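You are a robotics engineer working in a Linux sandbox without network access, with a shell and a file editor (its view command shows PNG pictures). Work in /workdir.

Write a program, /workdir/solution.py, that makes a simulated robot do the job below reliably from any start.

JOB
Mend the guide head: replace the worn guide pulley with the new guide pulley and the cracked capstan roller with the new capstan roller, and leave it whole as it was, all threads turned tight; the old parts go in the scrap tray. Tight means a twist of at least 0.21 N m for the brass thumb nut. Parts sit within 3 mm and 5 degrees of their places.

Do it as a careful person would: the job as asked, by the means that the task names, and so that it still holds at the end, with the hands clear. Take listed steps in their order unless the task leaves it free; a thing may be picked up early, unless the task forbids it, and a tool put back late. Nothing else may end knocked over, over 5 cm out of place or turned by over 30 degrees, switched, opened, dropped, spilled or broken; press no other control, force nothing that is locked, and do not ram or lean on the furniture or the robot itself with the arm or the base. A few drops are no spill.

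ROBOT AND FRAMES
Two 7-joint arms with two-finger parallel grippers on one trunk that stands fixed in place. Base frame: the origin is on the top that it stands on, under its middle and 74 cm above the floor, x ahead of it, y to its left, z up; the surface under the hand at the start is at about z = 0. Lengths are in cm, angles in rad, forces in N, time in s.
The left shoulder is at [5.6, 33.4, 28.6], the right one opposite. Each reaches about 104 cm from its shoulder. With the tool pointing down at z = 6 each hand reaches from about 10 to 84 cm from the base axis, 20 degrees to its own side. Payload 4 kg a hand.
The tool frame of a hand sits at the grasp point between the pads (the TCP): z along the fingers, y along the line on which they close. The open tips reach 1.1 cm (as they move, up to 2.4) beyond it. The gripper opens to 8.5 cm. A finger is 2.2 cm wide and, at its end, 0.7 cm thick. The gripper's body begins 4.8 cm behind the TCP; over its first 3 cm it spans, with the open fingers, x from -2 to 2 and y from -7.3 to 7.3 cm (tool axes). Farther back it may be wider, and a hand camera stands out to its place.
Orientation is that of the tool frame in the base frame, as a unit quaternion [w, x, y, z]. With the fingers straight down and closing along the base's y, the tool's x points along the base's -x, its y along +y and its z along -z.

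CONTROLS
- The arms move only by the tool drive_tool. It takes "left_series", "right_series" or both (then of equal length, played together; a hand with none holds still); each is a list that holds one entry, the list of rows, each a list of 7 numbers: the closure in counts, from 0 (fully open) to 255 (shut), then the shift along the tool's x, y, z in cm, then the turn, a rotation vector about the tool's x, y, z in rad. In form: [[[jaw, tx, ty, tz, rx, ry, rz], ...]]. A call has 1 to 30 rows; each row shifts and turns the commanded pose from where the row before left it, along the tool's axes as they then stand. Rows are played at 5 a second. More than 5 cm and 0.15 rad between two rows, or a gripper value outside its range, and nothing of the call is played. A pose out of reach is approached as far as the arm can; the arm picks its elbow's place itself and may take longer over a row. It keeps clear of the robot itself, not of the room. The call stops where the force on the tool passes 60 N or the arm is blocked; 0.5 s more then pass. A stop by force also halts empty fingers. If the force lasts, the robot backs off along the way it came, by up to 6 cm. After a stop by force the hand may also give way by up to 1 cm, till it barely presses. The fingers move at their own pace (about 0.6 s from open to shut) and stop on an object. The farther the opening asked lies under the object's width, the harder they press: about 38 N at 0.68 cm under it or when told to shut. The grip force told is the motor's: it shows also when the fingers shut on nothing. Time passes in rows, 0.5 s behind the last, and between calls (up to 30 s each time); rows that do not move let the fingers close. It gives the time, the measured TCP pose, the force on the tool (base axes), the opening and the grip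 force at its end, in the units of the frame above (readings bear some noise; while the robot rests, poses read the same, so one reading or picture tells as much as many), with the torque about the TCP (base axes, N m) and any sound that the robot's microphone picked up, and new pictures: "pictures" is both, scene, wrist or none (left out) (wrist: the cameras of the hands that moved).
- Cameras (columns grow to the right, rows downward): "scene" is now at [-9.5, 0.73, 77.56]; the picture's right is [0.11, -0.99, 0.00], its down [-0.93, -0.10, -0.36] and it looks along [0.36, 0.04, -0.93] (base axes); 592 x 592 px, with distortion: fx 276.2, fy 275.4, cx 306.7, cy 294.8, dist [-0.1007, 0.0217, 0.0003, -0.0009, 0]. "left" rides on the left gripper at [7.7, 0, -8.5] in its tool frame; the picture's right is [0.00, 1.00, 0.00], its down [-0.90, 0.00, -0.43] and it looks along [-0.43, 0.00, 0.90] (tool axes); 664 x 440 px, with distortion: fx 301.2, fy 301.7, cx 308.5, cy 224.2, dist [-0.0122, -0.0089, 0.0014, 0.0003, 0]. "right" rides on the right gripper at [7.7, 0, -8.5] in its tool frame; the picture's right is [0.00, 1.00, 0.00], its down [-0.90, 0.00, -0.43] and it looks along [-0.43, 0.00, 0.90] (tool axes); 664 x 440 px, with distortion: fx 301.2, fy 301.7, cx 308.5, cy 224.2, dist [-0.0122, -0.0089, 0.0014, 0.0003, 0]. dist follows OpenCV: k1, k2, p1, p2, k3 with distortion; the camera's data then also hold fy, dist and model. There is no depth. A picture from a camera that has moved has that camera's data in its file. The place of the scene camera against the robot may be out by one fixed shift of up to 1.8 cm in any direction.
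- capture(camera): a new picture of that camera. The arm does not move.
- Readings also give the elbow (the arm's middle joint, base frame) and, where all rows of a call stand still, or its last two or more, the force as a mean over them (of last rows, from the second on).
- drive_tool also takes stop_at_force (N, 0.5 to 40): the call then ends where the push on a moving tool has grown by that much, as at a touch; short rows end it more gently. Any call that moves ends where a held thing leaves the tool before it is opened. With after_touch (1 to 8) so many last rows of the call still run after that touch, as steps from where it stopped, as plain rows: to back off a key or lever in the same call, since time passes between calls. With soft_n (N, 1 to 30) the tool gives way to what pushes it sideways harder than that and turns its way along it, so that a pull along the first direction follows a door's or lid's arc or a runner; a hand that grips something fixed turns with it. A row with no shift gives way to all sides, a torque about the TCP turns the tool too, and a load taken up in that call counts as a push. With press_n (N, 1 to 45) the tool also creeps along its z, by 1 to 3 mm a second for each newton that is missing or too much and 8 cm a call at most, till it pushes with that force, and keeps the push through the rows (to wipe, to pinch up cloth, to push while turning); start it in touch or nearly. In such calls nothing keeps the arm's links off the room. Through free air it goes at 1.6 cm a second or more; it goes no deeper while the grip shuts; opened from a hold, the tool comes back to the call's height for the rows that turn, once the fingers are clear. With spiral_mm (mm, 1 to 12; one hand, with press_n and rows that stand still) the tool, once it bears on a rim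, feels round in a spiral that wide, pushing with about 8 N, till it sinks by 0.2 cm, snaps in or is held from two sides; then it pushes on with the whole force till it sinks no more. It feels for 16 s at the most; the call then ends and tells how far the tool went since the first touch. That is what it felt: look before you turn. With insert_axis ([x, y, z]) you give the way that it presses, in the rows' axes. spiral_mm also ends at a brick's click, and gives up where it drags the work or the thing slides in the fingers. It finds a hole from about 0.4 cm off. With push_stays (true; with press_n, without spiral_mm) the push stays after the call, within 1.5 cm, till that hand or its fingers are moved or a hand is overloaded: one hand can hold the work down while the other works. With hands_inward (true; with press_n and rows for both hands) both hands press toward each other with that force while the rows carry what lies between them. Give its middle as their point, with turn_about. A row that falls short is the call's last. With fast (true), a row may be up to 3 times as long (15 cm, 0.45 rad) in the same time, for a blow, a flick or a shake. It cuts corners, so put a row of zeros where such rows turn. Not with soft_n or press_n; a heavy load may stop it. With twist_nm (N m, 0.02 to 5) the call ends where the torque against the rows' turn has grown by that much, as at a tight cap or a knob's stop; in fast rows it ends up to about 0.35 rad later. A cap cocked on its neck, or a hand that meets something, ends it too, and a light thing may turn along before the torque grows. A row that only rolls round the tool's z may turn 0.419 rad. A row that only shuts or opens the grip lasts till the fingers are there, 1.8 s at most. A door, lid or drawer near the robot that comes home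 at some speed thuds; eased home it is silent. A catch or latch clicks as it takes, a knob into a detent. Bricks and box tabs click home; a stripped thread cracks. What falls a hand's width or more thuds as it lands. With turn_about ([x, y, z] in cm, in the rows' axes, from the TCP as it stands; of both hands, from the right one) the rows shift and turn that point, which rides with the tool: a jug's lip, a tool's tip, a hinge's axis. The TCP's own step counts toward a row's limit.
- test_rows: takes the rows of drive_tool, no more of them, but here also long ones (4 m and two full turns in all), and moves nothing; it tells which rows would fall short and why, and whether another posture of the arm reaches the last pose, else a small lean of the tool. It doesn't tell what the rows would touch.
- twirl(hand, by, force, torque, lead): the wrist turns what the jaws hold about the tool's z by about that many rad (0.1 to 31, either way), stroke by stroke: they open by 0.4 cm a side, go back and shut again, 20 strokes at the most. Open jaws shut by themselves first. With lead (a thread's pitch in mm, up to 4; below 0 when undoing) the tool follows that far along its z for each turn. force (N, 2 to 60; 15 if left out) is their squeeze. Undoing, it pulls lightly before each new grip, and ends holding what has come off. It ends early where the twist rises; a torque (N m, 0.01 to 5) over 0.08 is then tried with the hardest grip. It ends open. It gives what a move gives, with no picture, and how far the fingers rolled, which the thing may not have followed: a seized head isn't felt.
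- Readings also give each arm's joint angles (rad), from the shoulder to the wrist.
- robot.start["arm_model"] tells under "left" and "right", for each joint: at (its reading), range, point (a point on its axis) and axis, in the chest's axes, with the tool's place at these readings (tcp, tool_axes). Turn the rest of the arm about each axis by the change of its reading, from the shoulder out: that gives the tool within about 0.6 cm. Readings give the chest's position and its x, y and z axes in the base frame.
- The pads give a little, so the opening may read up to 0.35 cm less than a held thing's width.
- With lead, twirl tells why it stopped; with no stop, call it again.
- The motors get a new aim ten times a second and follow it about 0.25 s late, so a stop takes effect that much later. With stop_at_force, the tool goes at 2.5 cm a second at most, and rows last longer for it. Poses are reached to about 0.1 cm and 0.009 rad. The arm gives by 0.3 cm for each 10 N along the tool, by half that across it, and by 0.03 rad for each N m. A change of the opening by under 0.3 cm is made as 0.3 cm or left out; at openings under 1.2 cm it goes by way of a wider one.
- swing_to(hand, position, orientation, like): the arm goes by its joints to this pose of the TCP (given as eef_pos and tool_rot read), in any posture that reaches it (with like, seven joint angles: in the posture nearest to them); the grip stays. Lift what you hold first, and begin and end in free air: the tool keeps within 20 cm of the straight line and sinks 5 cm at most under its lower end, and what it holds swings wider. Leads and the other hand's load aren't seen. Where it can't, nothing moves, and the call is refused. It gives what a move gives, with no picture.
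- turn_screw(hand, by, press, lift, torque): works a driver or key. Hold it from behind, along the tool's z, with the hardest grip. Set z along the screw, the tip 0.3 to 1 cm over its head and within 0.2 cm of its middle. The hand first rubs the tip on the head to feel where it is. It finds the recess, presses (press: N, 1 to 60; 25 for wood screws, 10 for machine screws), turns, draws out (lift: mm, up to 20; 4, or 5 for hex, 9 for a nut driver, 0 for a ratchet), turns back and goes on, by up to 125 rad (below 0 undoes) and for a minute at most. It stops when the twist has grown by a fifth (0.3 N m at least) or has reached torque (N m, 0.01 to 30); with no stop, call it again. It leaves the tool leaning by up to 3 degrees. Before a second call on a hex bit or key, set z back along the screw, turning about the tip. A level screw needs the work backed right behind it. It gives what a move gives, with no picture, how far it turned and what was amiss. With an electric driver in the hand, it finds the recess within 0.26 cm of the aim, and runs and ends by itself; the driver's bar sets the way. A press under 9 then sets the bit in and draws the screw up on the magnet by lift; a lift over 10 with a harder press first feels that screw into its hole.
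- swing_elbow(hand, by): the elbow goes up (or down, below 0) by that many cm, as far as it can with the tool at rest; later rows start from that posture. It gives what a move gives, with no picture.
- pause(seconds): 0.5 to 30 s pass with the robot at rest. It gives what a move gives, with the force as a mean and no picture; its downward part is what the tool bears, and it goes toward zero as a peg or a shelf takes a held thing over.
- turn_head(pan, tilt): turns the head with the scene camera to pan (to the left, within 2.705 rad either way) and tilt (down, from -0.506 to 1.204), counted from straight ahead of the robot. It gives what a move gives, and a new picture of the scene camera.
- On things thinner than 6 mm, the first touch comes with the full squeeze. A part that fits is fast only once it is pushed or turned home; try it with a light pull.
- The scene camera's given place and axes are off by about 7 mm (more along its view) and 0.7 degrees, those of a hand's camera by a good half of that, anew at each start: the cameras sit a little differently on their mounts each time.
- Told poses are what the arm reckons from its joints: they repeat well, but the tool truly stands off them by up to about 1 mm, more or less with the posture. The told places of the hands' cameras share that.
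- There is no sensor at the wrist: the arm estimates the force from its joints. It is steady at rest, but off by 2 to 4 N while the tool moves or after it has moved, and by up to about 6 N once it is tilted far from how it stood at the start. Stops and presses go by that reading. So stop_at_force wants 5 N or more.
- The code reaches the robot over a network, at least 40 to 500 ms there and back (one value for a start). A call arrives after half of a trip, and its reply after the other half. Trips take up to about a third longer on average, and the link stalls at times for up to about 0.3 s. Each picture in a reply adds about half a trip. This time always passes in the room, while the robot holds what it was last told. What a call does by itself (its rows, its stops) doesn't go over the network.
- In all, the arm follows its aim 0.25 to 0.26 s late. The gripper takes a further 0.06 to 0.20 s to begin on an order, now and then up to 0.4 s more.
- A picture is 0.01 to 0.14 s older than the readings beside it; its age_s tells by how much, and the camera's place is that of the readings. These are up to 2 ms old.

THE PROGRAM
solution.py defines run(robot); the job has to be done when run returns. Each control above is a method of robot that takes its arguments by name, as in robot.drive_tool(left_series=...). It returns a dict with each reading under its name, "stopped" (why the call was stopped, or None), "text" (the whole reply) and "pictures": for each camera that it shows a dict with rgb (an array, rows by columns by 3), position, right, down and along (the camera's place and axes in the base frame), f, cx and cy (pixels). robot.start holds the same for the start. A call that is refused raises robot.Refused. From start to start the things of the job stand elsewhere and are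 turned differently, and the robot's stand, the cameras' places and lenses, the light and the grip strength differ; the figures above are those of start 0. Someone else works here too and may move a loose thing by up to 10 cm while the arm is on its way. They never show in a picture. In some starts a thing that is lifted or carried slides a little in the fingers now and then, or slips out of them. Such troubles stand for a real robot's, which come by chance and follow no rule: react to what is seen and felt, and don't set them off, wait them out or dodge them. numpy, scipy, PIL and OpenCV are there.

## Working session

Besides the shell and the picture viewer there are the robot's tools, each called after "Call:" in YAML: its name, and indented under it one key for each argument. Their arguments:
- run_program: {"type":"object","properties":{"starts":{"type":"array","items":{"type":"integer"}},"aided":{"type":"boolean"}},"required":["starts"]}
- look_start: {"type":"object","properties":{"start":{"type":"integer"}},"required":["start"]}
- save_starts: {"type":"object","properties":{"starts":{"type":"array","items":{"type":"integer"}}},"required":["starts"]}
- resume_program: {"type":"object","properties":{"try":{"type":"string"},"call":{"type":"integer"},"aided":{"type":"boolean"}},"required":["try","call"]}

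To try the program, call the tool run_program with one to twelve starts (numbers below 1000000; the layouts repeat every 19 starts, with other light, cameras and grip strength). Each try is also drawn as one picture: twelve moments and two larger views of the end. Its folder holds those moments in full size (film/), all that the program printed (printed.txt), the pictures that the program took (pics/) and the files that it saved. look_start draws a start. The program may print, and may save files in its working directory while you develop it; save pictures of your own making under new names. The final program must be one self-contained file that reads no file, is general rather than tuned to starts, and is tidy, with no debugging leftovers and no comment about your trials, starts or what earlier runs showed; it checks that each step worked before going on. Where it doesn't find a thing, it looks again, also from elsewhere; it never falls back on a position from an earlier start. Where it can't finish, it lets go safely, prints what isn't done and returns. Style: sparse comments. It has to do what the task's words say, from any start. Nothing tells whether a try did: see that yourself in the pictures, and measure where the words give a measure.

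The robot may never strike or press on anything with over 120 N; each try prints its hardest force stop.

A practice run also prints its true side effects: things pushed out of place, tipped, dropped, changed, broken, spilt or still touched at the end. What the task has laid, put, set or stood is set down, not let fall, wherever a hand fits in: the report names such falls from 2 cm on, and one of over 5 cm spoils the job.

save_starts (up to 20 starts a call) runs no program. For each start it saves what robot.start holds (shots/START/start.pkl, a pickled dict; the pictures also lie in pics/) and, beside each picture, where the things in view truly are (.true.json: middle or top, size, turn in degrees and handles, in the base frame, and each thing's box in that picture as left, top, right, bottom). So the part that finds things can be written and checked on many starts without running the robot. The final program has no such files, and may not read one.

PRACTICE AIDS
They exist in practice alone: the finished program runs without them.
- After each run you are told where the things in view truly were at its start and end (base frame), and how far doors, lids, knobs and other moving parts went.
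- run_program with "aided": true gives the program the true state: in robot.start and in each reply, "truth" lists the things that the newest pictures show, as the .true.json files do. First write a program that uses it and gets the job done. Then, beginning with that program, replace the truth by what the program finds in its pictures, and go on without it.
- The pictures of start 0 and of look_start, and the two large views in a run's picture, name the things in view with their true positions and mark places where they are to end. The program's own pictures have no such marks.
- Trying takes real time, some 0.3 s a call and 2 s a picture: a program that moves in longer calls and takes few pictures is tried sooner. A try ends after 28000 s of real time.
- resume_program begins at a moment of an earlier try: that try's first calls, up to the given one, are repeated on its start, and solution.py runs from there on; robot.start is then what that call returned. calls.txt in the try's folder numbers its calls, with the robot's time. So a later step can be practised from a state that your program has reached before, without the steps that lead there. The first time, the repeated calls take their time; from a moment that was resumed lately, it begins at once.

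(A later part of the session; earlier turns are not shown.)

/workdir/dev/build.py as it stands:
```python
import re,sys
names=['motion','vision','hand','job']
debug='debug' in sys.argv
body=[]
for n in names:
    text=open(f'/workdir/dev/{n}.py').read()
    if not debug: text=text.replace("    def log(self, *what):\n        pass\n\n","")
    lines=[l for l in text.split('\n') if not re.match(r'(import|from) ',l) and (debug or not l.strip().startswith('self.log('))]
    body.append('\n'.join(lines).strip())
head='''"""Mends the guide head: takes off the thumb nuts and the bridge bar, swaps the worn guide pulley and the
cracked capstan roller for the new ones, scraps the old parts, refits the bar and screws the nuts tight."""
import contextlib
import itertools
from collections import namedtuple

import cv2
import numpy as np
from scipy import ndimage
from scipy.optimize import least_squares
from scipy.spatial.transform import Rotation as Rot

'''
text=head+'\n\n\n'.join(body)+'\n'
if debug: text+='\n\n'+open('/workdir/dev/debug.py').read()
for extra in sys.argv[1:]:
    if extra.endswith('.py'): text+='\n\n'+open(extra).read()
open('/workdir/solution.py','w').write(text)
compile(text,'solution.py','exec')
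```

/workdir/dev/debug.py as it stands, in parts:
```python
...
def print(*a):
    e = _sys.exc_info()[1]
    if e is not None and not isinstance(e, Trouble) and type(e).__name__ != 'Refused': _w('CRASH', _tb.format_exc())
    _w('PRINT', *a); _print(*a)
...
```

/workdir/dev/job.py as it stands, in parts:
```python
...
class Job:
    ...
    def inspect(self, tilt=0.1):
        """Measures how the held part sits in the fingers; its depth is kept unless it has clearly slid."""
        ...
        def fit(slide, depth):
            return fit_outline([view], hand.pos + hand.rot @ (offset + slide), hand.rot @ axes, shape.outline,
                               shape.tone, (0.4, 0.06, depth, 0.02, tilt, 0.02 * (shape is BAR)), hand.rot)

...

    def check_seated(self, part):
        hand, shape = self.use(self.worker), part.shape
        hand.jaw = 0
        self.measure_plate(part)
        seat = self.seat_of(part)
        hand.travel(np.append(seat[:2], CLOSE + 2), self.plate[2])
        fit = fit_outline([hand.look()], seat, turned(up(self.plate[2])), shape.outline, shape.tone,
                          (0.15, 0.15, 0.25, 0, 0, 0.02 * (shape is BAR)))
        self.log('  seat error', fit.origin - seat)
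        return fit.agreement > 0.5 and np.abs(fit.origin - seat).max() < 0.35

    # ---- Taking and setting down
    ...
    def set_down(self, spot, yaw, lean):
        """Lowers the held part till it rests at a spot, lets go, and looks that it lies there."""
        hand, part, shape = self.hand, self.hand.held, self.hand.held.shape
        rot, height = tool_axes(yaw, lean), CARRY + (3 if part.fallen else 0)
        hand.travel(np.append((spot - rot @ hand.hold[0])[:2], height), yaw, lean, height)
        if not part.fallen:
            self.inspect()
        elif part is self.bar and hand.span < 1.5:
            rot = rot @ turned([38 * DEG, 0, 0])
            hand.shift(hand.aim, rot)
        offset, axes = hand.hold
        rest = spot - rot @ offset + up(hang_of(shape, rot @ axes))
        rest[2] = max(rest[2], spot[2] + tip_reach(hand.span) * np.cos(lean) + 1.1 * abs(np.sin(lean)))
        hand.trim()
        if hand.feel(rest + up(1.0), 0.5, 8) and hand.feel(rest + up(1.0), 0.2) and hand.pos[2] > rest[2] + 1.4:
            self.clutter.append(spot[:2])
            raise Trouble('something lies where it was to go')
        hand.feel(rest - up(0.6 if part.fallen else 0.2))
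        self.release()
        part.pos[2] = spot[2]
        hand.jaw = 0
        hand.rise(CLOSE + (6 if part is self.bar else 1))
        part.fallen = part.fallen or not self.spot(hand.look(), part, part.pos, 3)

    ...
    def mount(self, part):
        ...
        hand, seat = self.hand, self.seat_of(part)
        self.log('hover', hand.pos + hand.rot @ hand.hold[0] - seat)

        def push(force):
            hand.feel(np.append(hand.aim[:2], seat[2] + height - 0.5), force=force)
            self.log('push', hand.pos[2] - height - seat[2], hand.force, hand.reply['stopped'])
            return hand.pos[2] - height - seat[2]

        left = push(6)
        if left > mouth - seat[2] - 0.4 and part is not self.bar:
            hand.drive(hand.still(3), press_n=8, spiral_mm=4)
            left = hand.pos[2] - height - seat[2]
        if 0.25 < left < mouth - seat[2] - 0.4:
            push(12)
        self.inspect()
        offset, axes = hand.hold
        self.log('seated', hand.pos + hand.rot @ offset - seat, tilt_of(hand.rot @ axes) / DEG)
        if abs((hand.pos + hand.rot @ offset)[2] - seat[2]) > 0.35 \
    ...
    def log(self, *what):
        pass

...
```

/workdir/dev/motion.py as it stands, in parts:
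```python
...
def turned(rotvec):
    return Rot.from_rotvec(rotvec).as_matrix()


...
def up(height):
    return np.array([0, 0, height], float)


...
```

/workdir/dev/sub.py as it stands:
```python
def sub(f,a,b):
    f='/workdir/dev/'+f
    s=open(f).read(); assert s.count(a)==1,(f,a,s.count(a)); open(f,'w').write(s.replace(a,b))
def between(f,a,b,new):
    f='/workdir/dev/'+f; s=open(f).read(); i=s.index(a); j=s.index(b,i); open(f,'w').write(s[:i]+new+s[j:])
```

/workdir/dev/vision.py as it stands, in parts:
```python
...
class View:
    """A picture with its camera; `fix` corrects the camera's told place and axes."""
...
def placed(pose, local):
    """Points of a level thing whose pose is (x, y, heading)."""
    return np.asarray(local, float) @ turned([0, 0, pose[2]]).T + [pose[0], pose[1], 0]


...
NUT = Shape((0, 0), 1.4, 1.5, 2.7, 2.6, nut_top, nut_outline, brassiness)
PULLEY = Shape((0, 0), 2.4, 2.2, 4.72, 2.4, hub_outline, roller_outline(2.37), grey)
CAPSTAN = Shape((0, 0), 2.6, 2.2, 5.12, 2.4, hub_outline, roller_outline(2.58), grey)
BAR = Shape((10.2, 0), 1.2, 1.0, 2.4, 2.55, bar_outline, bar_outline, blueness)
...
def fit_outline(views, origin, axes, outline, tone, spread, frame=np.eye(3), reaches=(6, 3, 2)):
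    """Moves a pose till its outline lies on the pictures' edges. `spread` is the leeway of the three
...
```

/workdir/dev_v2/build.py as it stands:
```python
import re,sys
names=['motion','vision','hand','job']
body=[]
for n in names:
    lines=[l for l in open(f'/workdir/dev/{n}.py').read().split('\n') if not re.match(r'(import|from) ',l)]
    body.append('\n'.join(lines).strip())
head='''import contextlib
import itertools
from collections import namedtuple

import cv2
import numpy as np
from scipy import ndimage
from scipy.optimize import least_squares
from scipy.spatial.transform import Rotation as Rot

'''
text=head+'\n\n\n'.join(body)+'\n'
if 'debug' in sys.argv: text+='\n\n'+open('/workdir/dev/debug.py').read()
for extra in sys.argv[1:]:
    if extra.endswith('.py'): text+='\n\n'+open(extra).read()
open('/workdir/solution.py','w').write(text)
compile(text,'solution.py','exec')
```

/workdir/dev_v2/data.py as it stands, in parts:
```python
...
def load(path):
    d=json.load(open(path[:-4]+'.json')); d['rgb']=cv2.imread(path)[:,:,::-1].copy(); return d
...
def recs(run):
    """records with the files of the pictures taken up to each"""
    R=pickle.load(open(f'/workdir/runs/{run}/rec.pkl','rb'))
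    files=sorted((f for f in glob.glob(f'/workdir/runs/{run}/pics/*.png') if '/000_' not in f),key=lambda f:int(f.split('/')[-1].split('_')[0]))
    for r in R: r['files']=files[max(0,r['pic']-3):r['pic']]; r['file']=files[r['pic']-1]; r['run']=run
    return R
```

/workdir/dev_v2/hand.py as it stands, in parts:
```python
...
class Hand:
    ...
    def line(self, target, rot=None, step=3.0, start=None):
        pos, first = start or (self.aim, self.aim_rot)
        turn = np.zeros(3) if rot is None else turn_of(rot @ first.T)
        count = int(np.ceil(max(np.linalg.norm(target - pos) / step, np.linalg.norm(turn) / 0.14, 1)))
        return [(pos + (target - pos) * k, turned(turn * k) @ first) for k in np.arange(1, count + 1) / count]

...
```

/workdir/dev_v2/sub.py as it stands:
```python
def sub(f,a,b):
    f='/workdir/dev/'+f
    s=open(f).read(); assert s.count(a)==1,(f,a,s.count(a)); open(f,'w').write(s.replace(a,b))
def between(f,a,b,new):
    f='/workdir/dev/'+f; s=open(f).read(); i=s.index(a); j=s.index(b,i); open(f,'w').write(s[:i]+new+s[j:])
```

```bash
cd /workdir; cat > /tmp/e6.py <<'EOF'
from sub import *
between('job.py', "        left = push(6)\n", "        self.inspect()\n        offset, axes = hand.hold\n        self.log('seated'", '''        # The bar would tip in the fingers if it were pushed harder while an end rests on a stud.
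        if 0.25 < push(6) < (mouth - seat[2] - 0.4 if part is self.bar else np.inf):
            push(12)
''')
sub('job.py', "(0.15, 0.15, 0.25, 0, 0, 0.02 * (shape is BAR)))\n        self.log('  seat", "(0, 0.15, 0.25, 0, 0, 0.02 * (shape is BAR)), hand.rot)\n        self.log('  seat")
sub('job.py', '''    def check_seated(self, part):
''', '''    def check_seated(self, part):
        """Looks at a seat from aslant, so that a part that sits too high shows out of line."""
''')
EOF
dev/py /tmp/e6.py
cat > /tmp/a.py <<'EOF'
from data import *
from job import *
import collections
J=Job.__new__(Job)
SH={'brass thumb nut':(NUT,None),'bridge bar':(BAR,(0,0,3.6)),'new guide pulley':(PULLEY,None),'new capstan roller':(CAPSTAN,(0,0,1.2))}
D=collections.defaultdict(list); I=collections.defaultdict(list)
for d in sorted(glob.glob('/workdir/runs/039_*')+glob.glob('/workdir/runs/04[56]_*')):
    run=d.split('/')[-1]
    try: R=recs(run)
    except Exception: continue
    for r in R:
        if r['what']=='inspect': I[r['name']].append((*(r['hold'][0]-r['before'][0]),run))
        if r['what']!='check' or r['name'] not in SH: continue
        shape=SH[r['name']][0]
        z={NUT:4.6,BAR:3.6}.get(shape,1.2)
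        seat=min((placed(r['plate'],(x,0,z)) for x in (0,5.8,-5.8,10,-10)),key=lambda s:np.linalg.norm(s[:2]-r['pos'][:2]))
        v=View(load(r['file']),r['fix']); out=[]
        for dz in (0,0.5,1.0):
            f=fit_outline([v],seat-up(dz),turned(up(r['plate'][2])),shape.outline,shape.tone,(0,0.15,0.25,0,0,0.02*(shape is BAR)),r['rot'])
            e=f.origin-seat+up(dz)
            out+=[*e,f.agreement] if dz==0 else [f.agreement>0.5 and np.abs(e).max()<0.35]
        D[r['name']].append(out)
for k,v in D.items():
    a=np.array(v,float); print(k,len(a),'\n mean',a.mean(0),'\n sd',a.std(0),'\n min',a.min(0),'\n max',a.max(0))
for k,v in I.items():
    print(k,len(v),[(x[3][4:],round(x[0],2),round(x[2],2)) for x in v if abs(x[2])>0.01 and k!='bridge bar'])
EOF
dev/py /tmp/a.py
```

```text
new guide pulley 35 
 mean [ 0.006 -0.    -0.045  0.973  0.114  0.   ] 
 sd [0.026 0.    0.077 0.024 0.318 0.   ] 
 min [-0.081 -0.002 -0.233  0.925  0.     0.   ] 
 max [0.05  0.001 0.143 1.    1.    0.   ]
new capstan roller 36 
 mean [ 0.001 -0.    -0.061  0.981  0.083  0.   ] 
 sd [0.024 0.001 0.067 0.022 0.276 0.   ] 
 min [-0.047 -0.007 -0.19   0.938  0.     0.   ] 
 max [0.047 0.    0.129 1.    1.    0.   ]
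bridge bar 71 
 mean [ 0.011  0.    -0.067  0.794  0.211  0.014] 
 sd [0.041 0.001 0.056 0.097 0.408 0.118] 
 min [-0.082 -0.004 -0.171  0.619  0.     0.   ] 
 max [0.079 0.007 0.095 0.938 1.    1.   ]
brass thumb nut 70 
 mean [ 0.001  0.    -0.074  0.998  0.043  0.   ] 
 sd [0.02  0.003 0.049 0.01  0.203 0.   ] 
 min [-0.072 -0.005 -0.225  0.933  0.     0.   ] 
 max [0.062 0.02  0.056 1.    1.    0.   ]
brass thumb nut 145 [('start88', np.float64(0.05), np.float64(-0.18)), ('start90', np.float64(0.04), np.float64(0.17)), ('start98', np.float64(0.2), np.float64(-0.16)), ('start101', np.float64(0.18), np.float64(-0.18)), ('start104', np.float64(-0.25), np.float64(0.16)), ('start104', np.float64(0.34), np.float64(-0.17)), ('start105', np.float64(-0.34), np.float64(0.18)), ('start107', np.float64(0.17), np.float64(-0.18)), ('start99', np.float64(-0.0), np.float64(-0.58)), ('start115', np.float64(0.02), np.float64(-0.17)), ('start120', np.float64(0.03), np.float64(0.21))]
bridge bar 113 []
worn guide pulley 35 []
new guide pulley 79 []
cracked capstan roller 35 [('start88', np.float64(0.12), np.float64(-0.18)), ('start104', np.float64(-0.06), np.float64(0.58)), ('start109', np.float64(-0.41), np.float64(1.12))]
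new capstan roller 79 [('start98', np.float64(0.1), np.float64(-0.16)), ('start116', np.float64(0.01), np.float64(0.31)), ('start118', np.float64(0.12), np.float64(0.24))]
```

```bash
cd /workdir; cat > /tmp/e7.py <<'EOF'
from sub import *
sub('job.py', "        return fit.agreement > 0.5 and np.abs(fit.origin - seat).max() < 0.35\n", "        error = fit.origin - seat\n        return fit.agreement > 0.5 and np.linalg.norm(error[:2]) < 0.35 and -0.6 < error[2] < 0.35\n")
EOF
dev/py /tmp/e7.py; for r in 045_start101 045_start104 045_start105 045_start107 045_start99 046_start120; do echo $r; grep -E "STEP (take off a|screw)|inspect .* w 2\.[67]|\] touch|\] first|PRINT" runs/$r/log.txt | cut -c1-130; done
```

```text
045_start101
[20 47s] STEP take off a thumb nut
[59 165s] inspect True [-0.16  0.08  2.6 ] was [0.  0.  2.6] tilt [ 1.99 -0.49] q 1.00 w 2.68 
[65 174s] STEP take off a thumb nut
[105 297s] inspect True [0.18 0.01 2.42] was [0.  0.  2.6] tilt [2.   0.23] q 1.00 w 2.68 
[287 567s] STEP screw a thumb nut tight
[302 588s] inspect True [-0.1   0.12  2.56] was [-0.09  0.    2.56] tilt [-0.78 -0.3 ] q 0.98 w 2.68 
[307 594s] touch 5.16 [ 0.02 -0.03  0.56] [-1.3  0.5 -0.3]
[310 603s] first 5.04 [-0.1  -0.05  0.44] [-1.4  0.7 -0.6] [14.2, -20.09, 67.79]
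[368 734s] STEP screw a thumb nut tight
[384 757s] inspect True [-0.19  0.06  2.65] was [-0.04 -0.    2.65] tilt [0.06 0.81] q 0.92 w 2.76 
[389 763s] touch 5.17 [0.01 0.07 0.57] [ 0.6  1.7 -0.9]
[392 772s] first 5.08 [-0.12  0.    0.48] [-1.7  0.3  2.7] [8.81, -9.42, 63.31]
PRINT The guide head is mended.
045_start104
[20 44s] STEP take off a thumb nut
[59 154s] inspect True [0.05 0.05 2.6 ] was [0.  0.  2.6] tilt [0.54 0.15] q 1.00 w 2.71 
[65 164s] STEP take off a thumb nut
PRINT set_aside brass thumb nut: it slipped out of the fingers
PRINT set_aside brass thumb nut: it slipped out of the fingers
[358 671s] STEP screw a thumb nut tight
[373 687s] inspect True [-0.16  0.05  2.77] was [0.1  0.   2.61] tilt [ 6.11 -0.85] q 0.45 w 2.69 
[376 693s] inspect True [0.19 0.03 2.59] was [-0.16  0.05  2.77] tilt [-0.71 -0.46] q 1.00 w 2.69 
PRINT screw_on brass thumb nut: it slipped out of the fingers
PRINT screw_on brass thumb nut: the fingers did not close on it
[490 888s] inspect True [-0.09  0.07  2.63] was [-0.02  0.    2.63] tilt [-0.93  0.14] q 0.95 w 2.76 
[495 893s] touch 5.22 [ 0.04 -0.    0.62] [ 0.5 -1.3 -0.4]
[498 902s] first 5.12 [-0.11  0.03  0.52] [-3.3 -1.8  3.3] [14.19, -10.9, 63.5]
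[555 1018s] STEP screw a thumb nut tight
[571 1039s] inspect True [-0.17 -0.01  2.6 ] was [-0.04  0.    2.6 ] tilt [-0.97  0.03] q 0.95 w 2.76 
[576 1045s] touch 5.17 [0.02 0.03 0.58] [ 0.2 -0.5  0.3]
[579 1053s] first 5.11 [-0.1   0.08  0.52] [-2.3  0.2  1. ] [32.8, -9.91, 51.28]
PRINT The guide head is mended.
045_start105
[21 50s] STEP take off a thumb nut
[60 171s] inspect True [0.14 0.07 2.6 ] was [0.  0.  2.6] tilt [-0.86  0.44] q 1.00 w 2.71 
[66 181s] STEP take off a thumb nut
[105 306s] inspect True [-0.34 -0.    2.78] was [0.  0.  2.6] tilt [ 9.87 -0.12] q 0.52 w 2.68 
PRINT mount new guide pulley: it is not where it was seen
[279 566s] STEP screw a thumb nut tight
[294 586s] inspect True [ 0.03 -0.06  2.62] was [-0.01  0.    2.62] tilt [0.22 0.08] q 0.98 w 2.71 
[299 592s] touch 5.20 [0.01 0.01 0.6 ] [ 0.5 -2.   1.6]
[302 601s] first 5.10 [-0.05  0.13  0.5 ] [0.4 2.6 1.4] [23.2, -15.2, 62.6]
[360 730s] STEP screw a thumb nut tight
[375 751s] inspect True [-0.03 -0.07  2.66] was [-0.05  0.    2.66] tilt [-0.03  0.13] q 0.98 w 2.76 
[380 758s] touch 5.19 [0.03 0.04 0.59] [ 0.9 -0.7 -0.1]
[383 767s] first 5.09 [0.   0.17 0.49] [0.8 1.5 2.9] [27.5, -4.4, 50.7]
PRINT The guide head is mended.
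045_start107
[20 48s] STEP take off a thumb nut
[59 166s] inspect True [0.17 0.03 2.42] was [0.  0.  2.6] tilt [-10.35   0.88] q 0.97 w 2.67 
[65 176s] STEP take off a thumb nut
[104 300s] inspect True [-0.12  0.03  2.6 ] was [0.  0.  2.6] tilt [0.64 0.18] q 1.00 w 2.75 
PRINT set_aside bridge bar: it slipped out of the fingers
PRINT set_aside bridge bar: it has slid back onto the guide head
[295 574s] STEP screw a thumb nut tight
[310 593s] inspect True [-0.08 -0.03  2.63] was [-0.04 -0.    2.63] tilt [-0.08  0.3 ] q 0.93 w 2.67 
[315 599s] touch 5.20 [0.04 0.01 0.6 ] [-0.9 -1.  -0.5]
[318 609s] first 5.13 [0.01 0.08 0.53] [-1.4 -1.7  2.9] [19.1, -11.9, 62.5]
[379 743s] STEP screw a thumb nut tight
[394 763s] inspect True [-0.03  0.    2.63] was [-0.08 -0.    2.63] tilt [0.36 0.05] q 0.92 w 2.75 
[399 770s] touch 5.20 [-0.02  0.01  0.6 ] [-1.7 -0.7  0.8]
[402 779s] first 5.11 [ 0.02 -0.02  0.51] [1.  0.6 2.7] [31.09, -4.82, 47.3]
PRINT The guide head is mended.
045_start99
[20 43s] STEP take off a thumb nut
[59 154s] inspect True [-0.09  0.03  2.6 ] was [0.  0.  2.6] tilt [-0.1   0.47] q 1.00 w 2.67 
[65 164s] STEP take off a thumb nut
[104 279s] inspect True [-0.   -0.    2.02] was [0.  0.  2.6] tilt [25.19  0.01] q 0.55 w 2.73 
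PRINT mount bridge bar: it slipped out of the fingers
[323 544s] STEP screw a thumb nut tight
[338 560s] inspect True [ 0.01 -0.06  2.61] was [-0.07 -0.    2.61] tilt [0.26 0.77] q 0.92 w 2.67 
[343 565s] touch 5.25 [ 0.02 -0.01  0.65] [ 1.1 -1.1 -1.1]
[346 574s] first 5.15 [-0.    0.05  0.55] [-2.4  0.   2.6] [18.99, -13.21, 63.41]
[403 688s] STEP screw a thumb nut tight
[418 707s] inspect True [ 0.08 -0.03  2.61] was [ 0.01 -0.    2.61] tilt [-0.11 -0.38] q 0.93 w 2.67 
[423 712s] touch 5.20 [0.01 0.01 0.6 ] [ 0.6 -0.4  0.5]
[426 721s] first 5.11 [0.07 0.01 0.51] [0.  1.4 1.5] [24.0, -3.59, 52.81]
PRINT The guide head is mended.
046_start120
[22 54s] STEP take off a thumb nut
[61 165s] inspect True [0.03 0.02 2.81] was [0.  0.  2.6] tilt [-0.37  0.01] q 1.00 w 2.69 
[67 174s] STEP take off a thumb nut
[106 282s] inspect True [ 0.08 -0.02  2.6 ] was [0.  0.  2.6] tilt [-0.22  0.76] q 0.90 w 2.76 
PRINT set_aside brass thumb nut: it slipped out of the fingers
PRINT mount new guide pulley: it is not where it was seen
[322 598s] STEP screw a thumb nut tight
[338 616s] inspect True [ 0.08 -0.05  2.67] was [-0.02 -0.    2.67] tilt [-0.14 -0.3 ] q 0.98 w 2.69 
[343 621s] touch 5.21 [ 0.02 -0.03  0.61] [0.8 1.4 1.8]
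[346 629s] first 5.13 [ 0.1  -0.01  0.53] [ 3.7 -0.9  5.3] [13.9, -20.8, 68.1]
[405 754s] STEP screw a thumb nut tight
[420 771s] inspect True [0.17 0.01 2.54] was [0.12 0.   2.54] tilt [-0.34 -0.35] q 0.85 w 2.69 
[425 776s] touch 5.18 [-0.02  0.02  0.58] [ 2.  -0.9  1.9]
[428 785s] first 5.07 [ 0.03 -0.01  0.47] [ 0.8 -0.8  5.7] [6.9, -8.6, 62.79]
PRINT The guide head is mended.
```

```bash
cd /workdir; python3 dev/build.py; dev/py dev/lint.py; python3 dev/build.py debug; sed -n '/def mount/,/def screw_on/p' dev/job.py
```

```text
undefined {}
unknown attrs set()
unused []
long []
    def mount(self, part):
        """Slides a roller onto its pin, or the bar onto the studs."""
        if part.mounted:
            return
        mouth = STUD_TOP if part is self.bar else PIN_TOP
        height = self.bring_over(part, mouth, self.plate[2])
        hand, seat = self.hand, self.seat_of(part)
        self.log('hover', hand.pos + hand.rot @ hand.hold[0] - seat)

        def push(force):
            hand.feel(np.append(hand.aim[:2], seat[2] + height - 0.5), force=force)
            self.log('push', hand.pos[2] - height - seat[2], hand.force, hand.reply['stopped'])
            return hand.pos[2] - height - seat[2]

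        # The bar would tip in the fingers if it were pushed harder while an end rests on a stud.
        if 0.25 < push(6) < (mouth - seat[2] - 0.4 if part is self.bar else np.inf):
            push(12)
        self.inspect()
        offset, axes = hand.hold
        self.log('seated', hand.pos + hand.rot @ offset - seat, tilt_of(hand.rot @ axes) / DEG)
        if abs((hand.pos + hand.rot @ offset)[2] - seat[2]) > 0.35 \
                or tilt_of(hand.rot @ axes) > (2 if part is self.bar else 5) * DEG:
            part.jams += 1
            raise Trouble('it did not go home')
        self.release()
        part.mounted = self.check_seated(part)
        part.fallen = not part.mounted
        if part.fallen:
            raise Trouble('it is not seen on its seat')

    def screw_on(self, nut):
```

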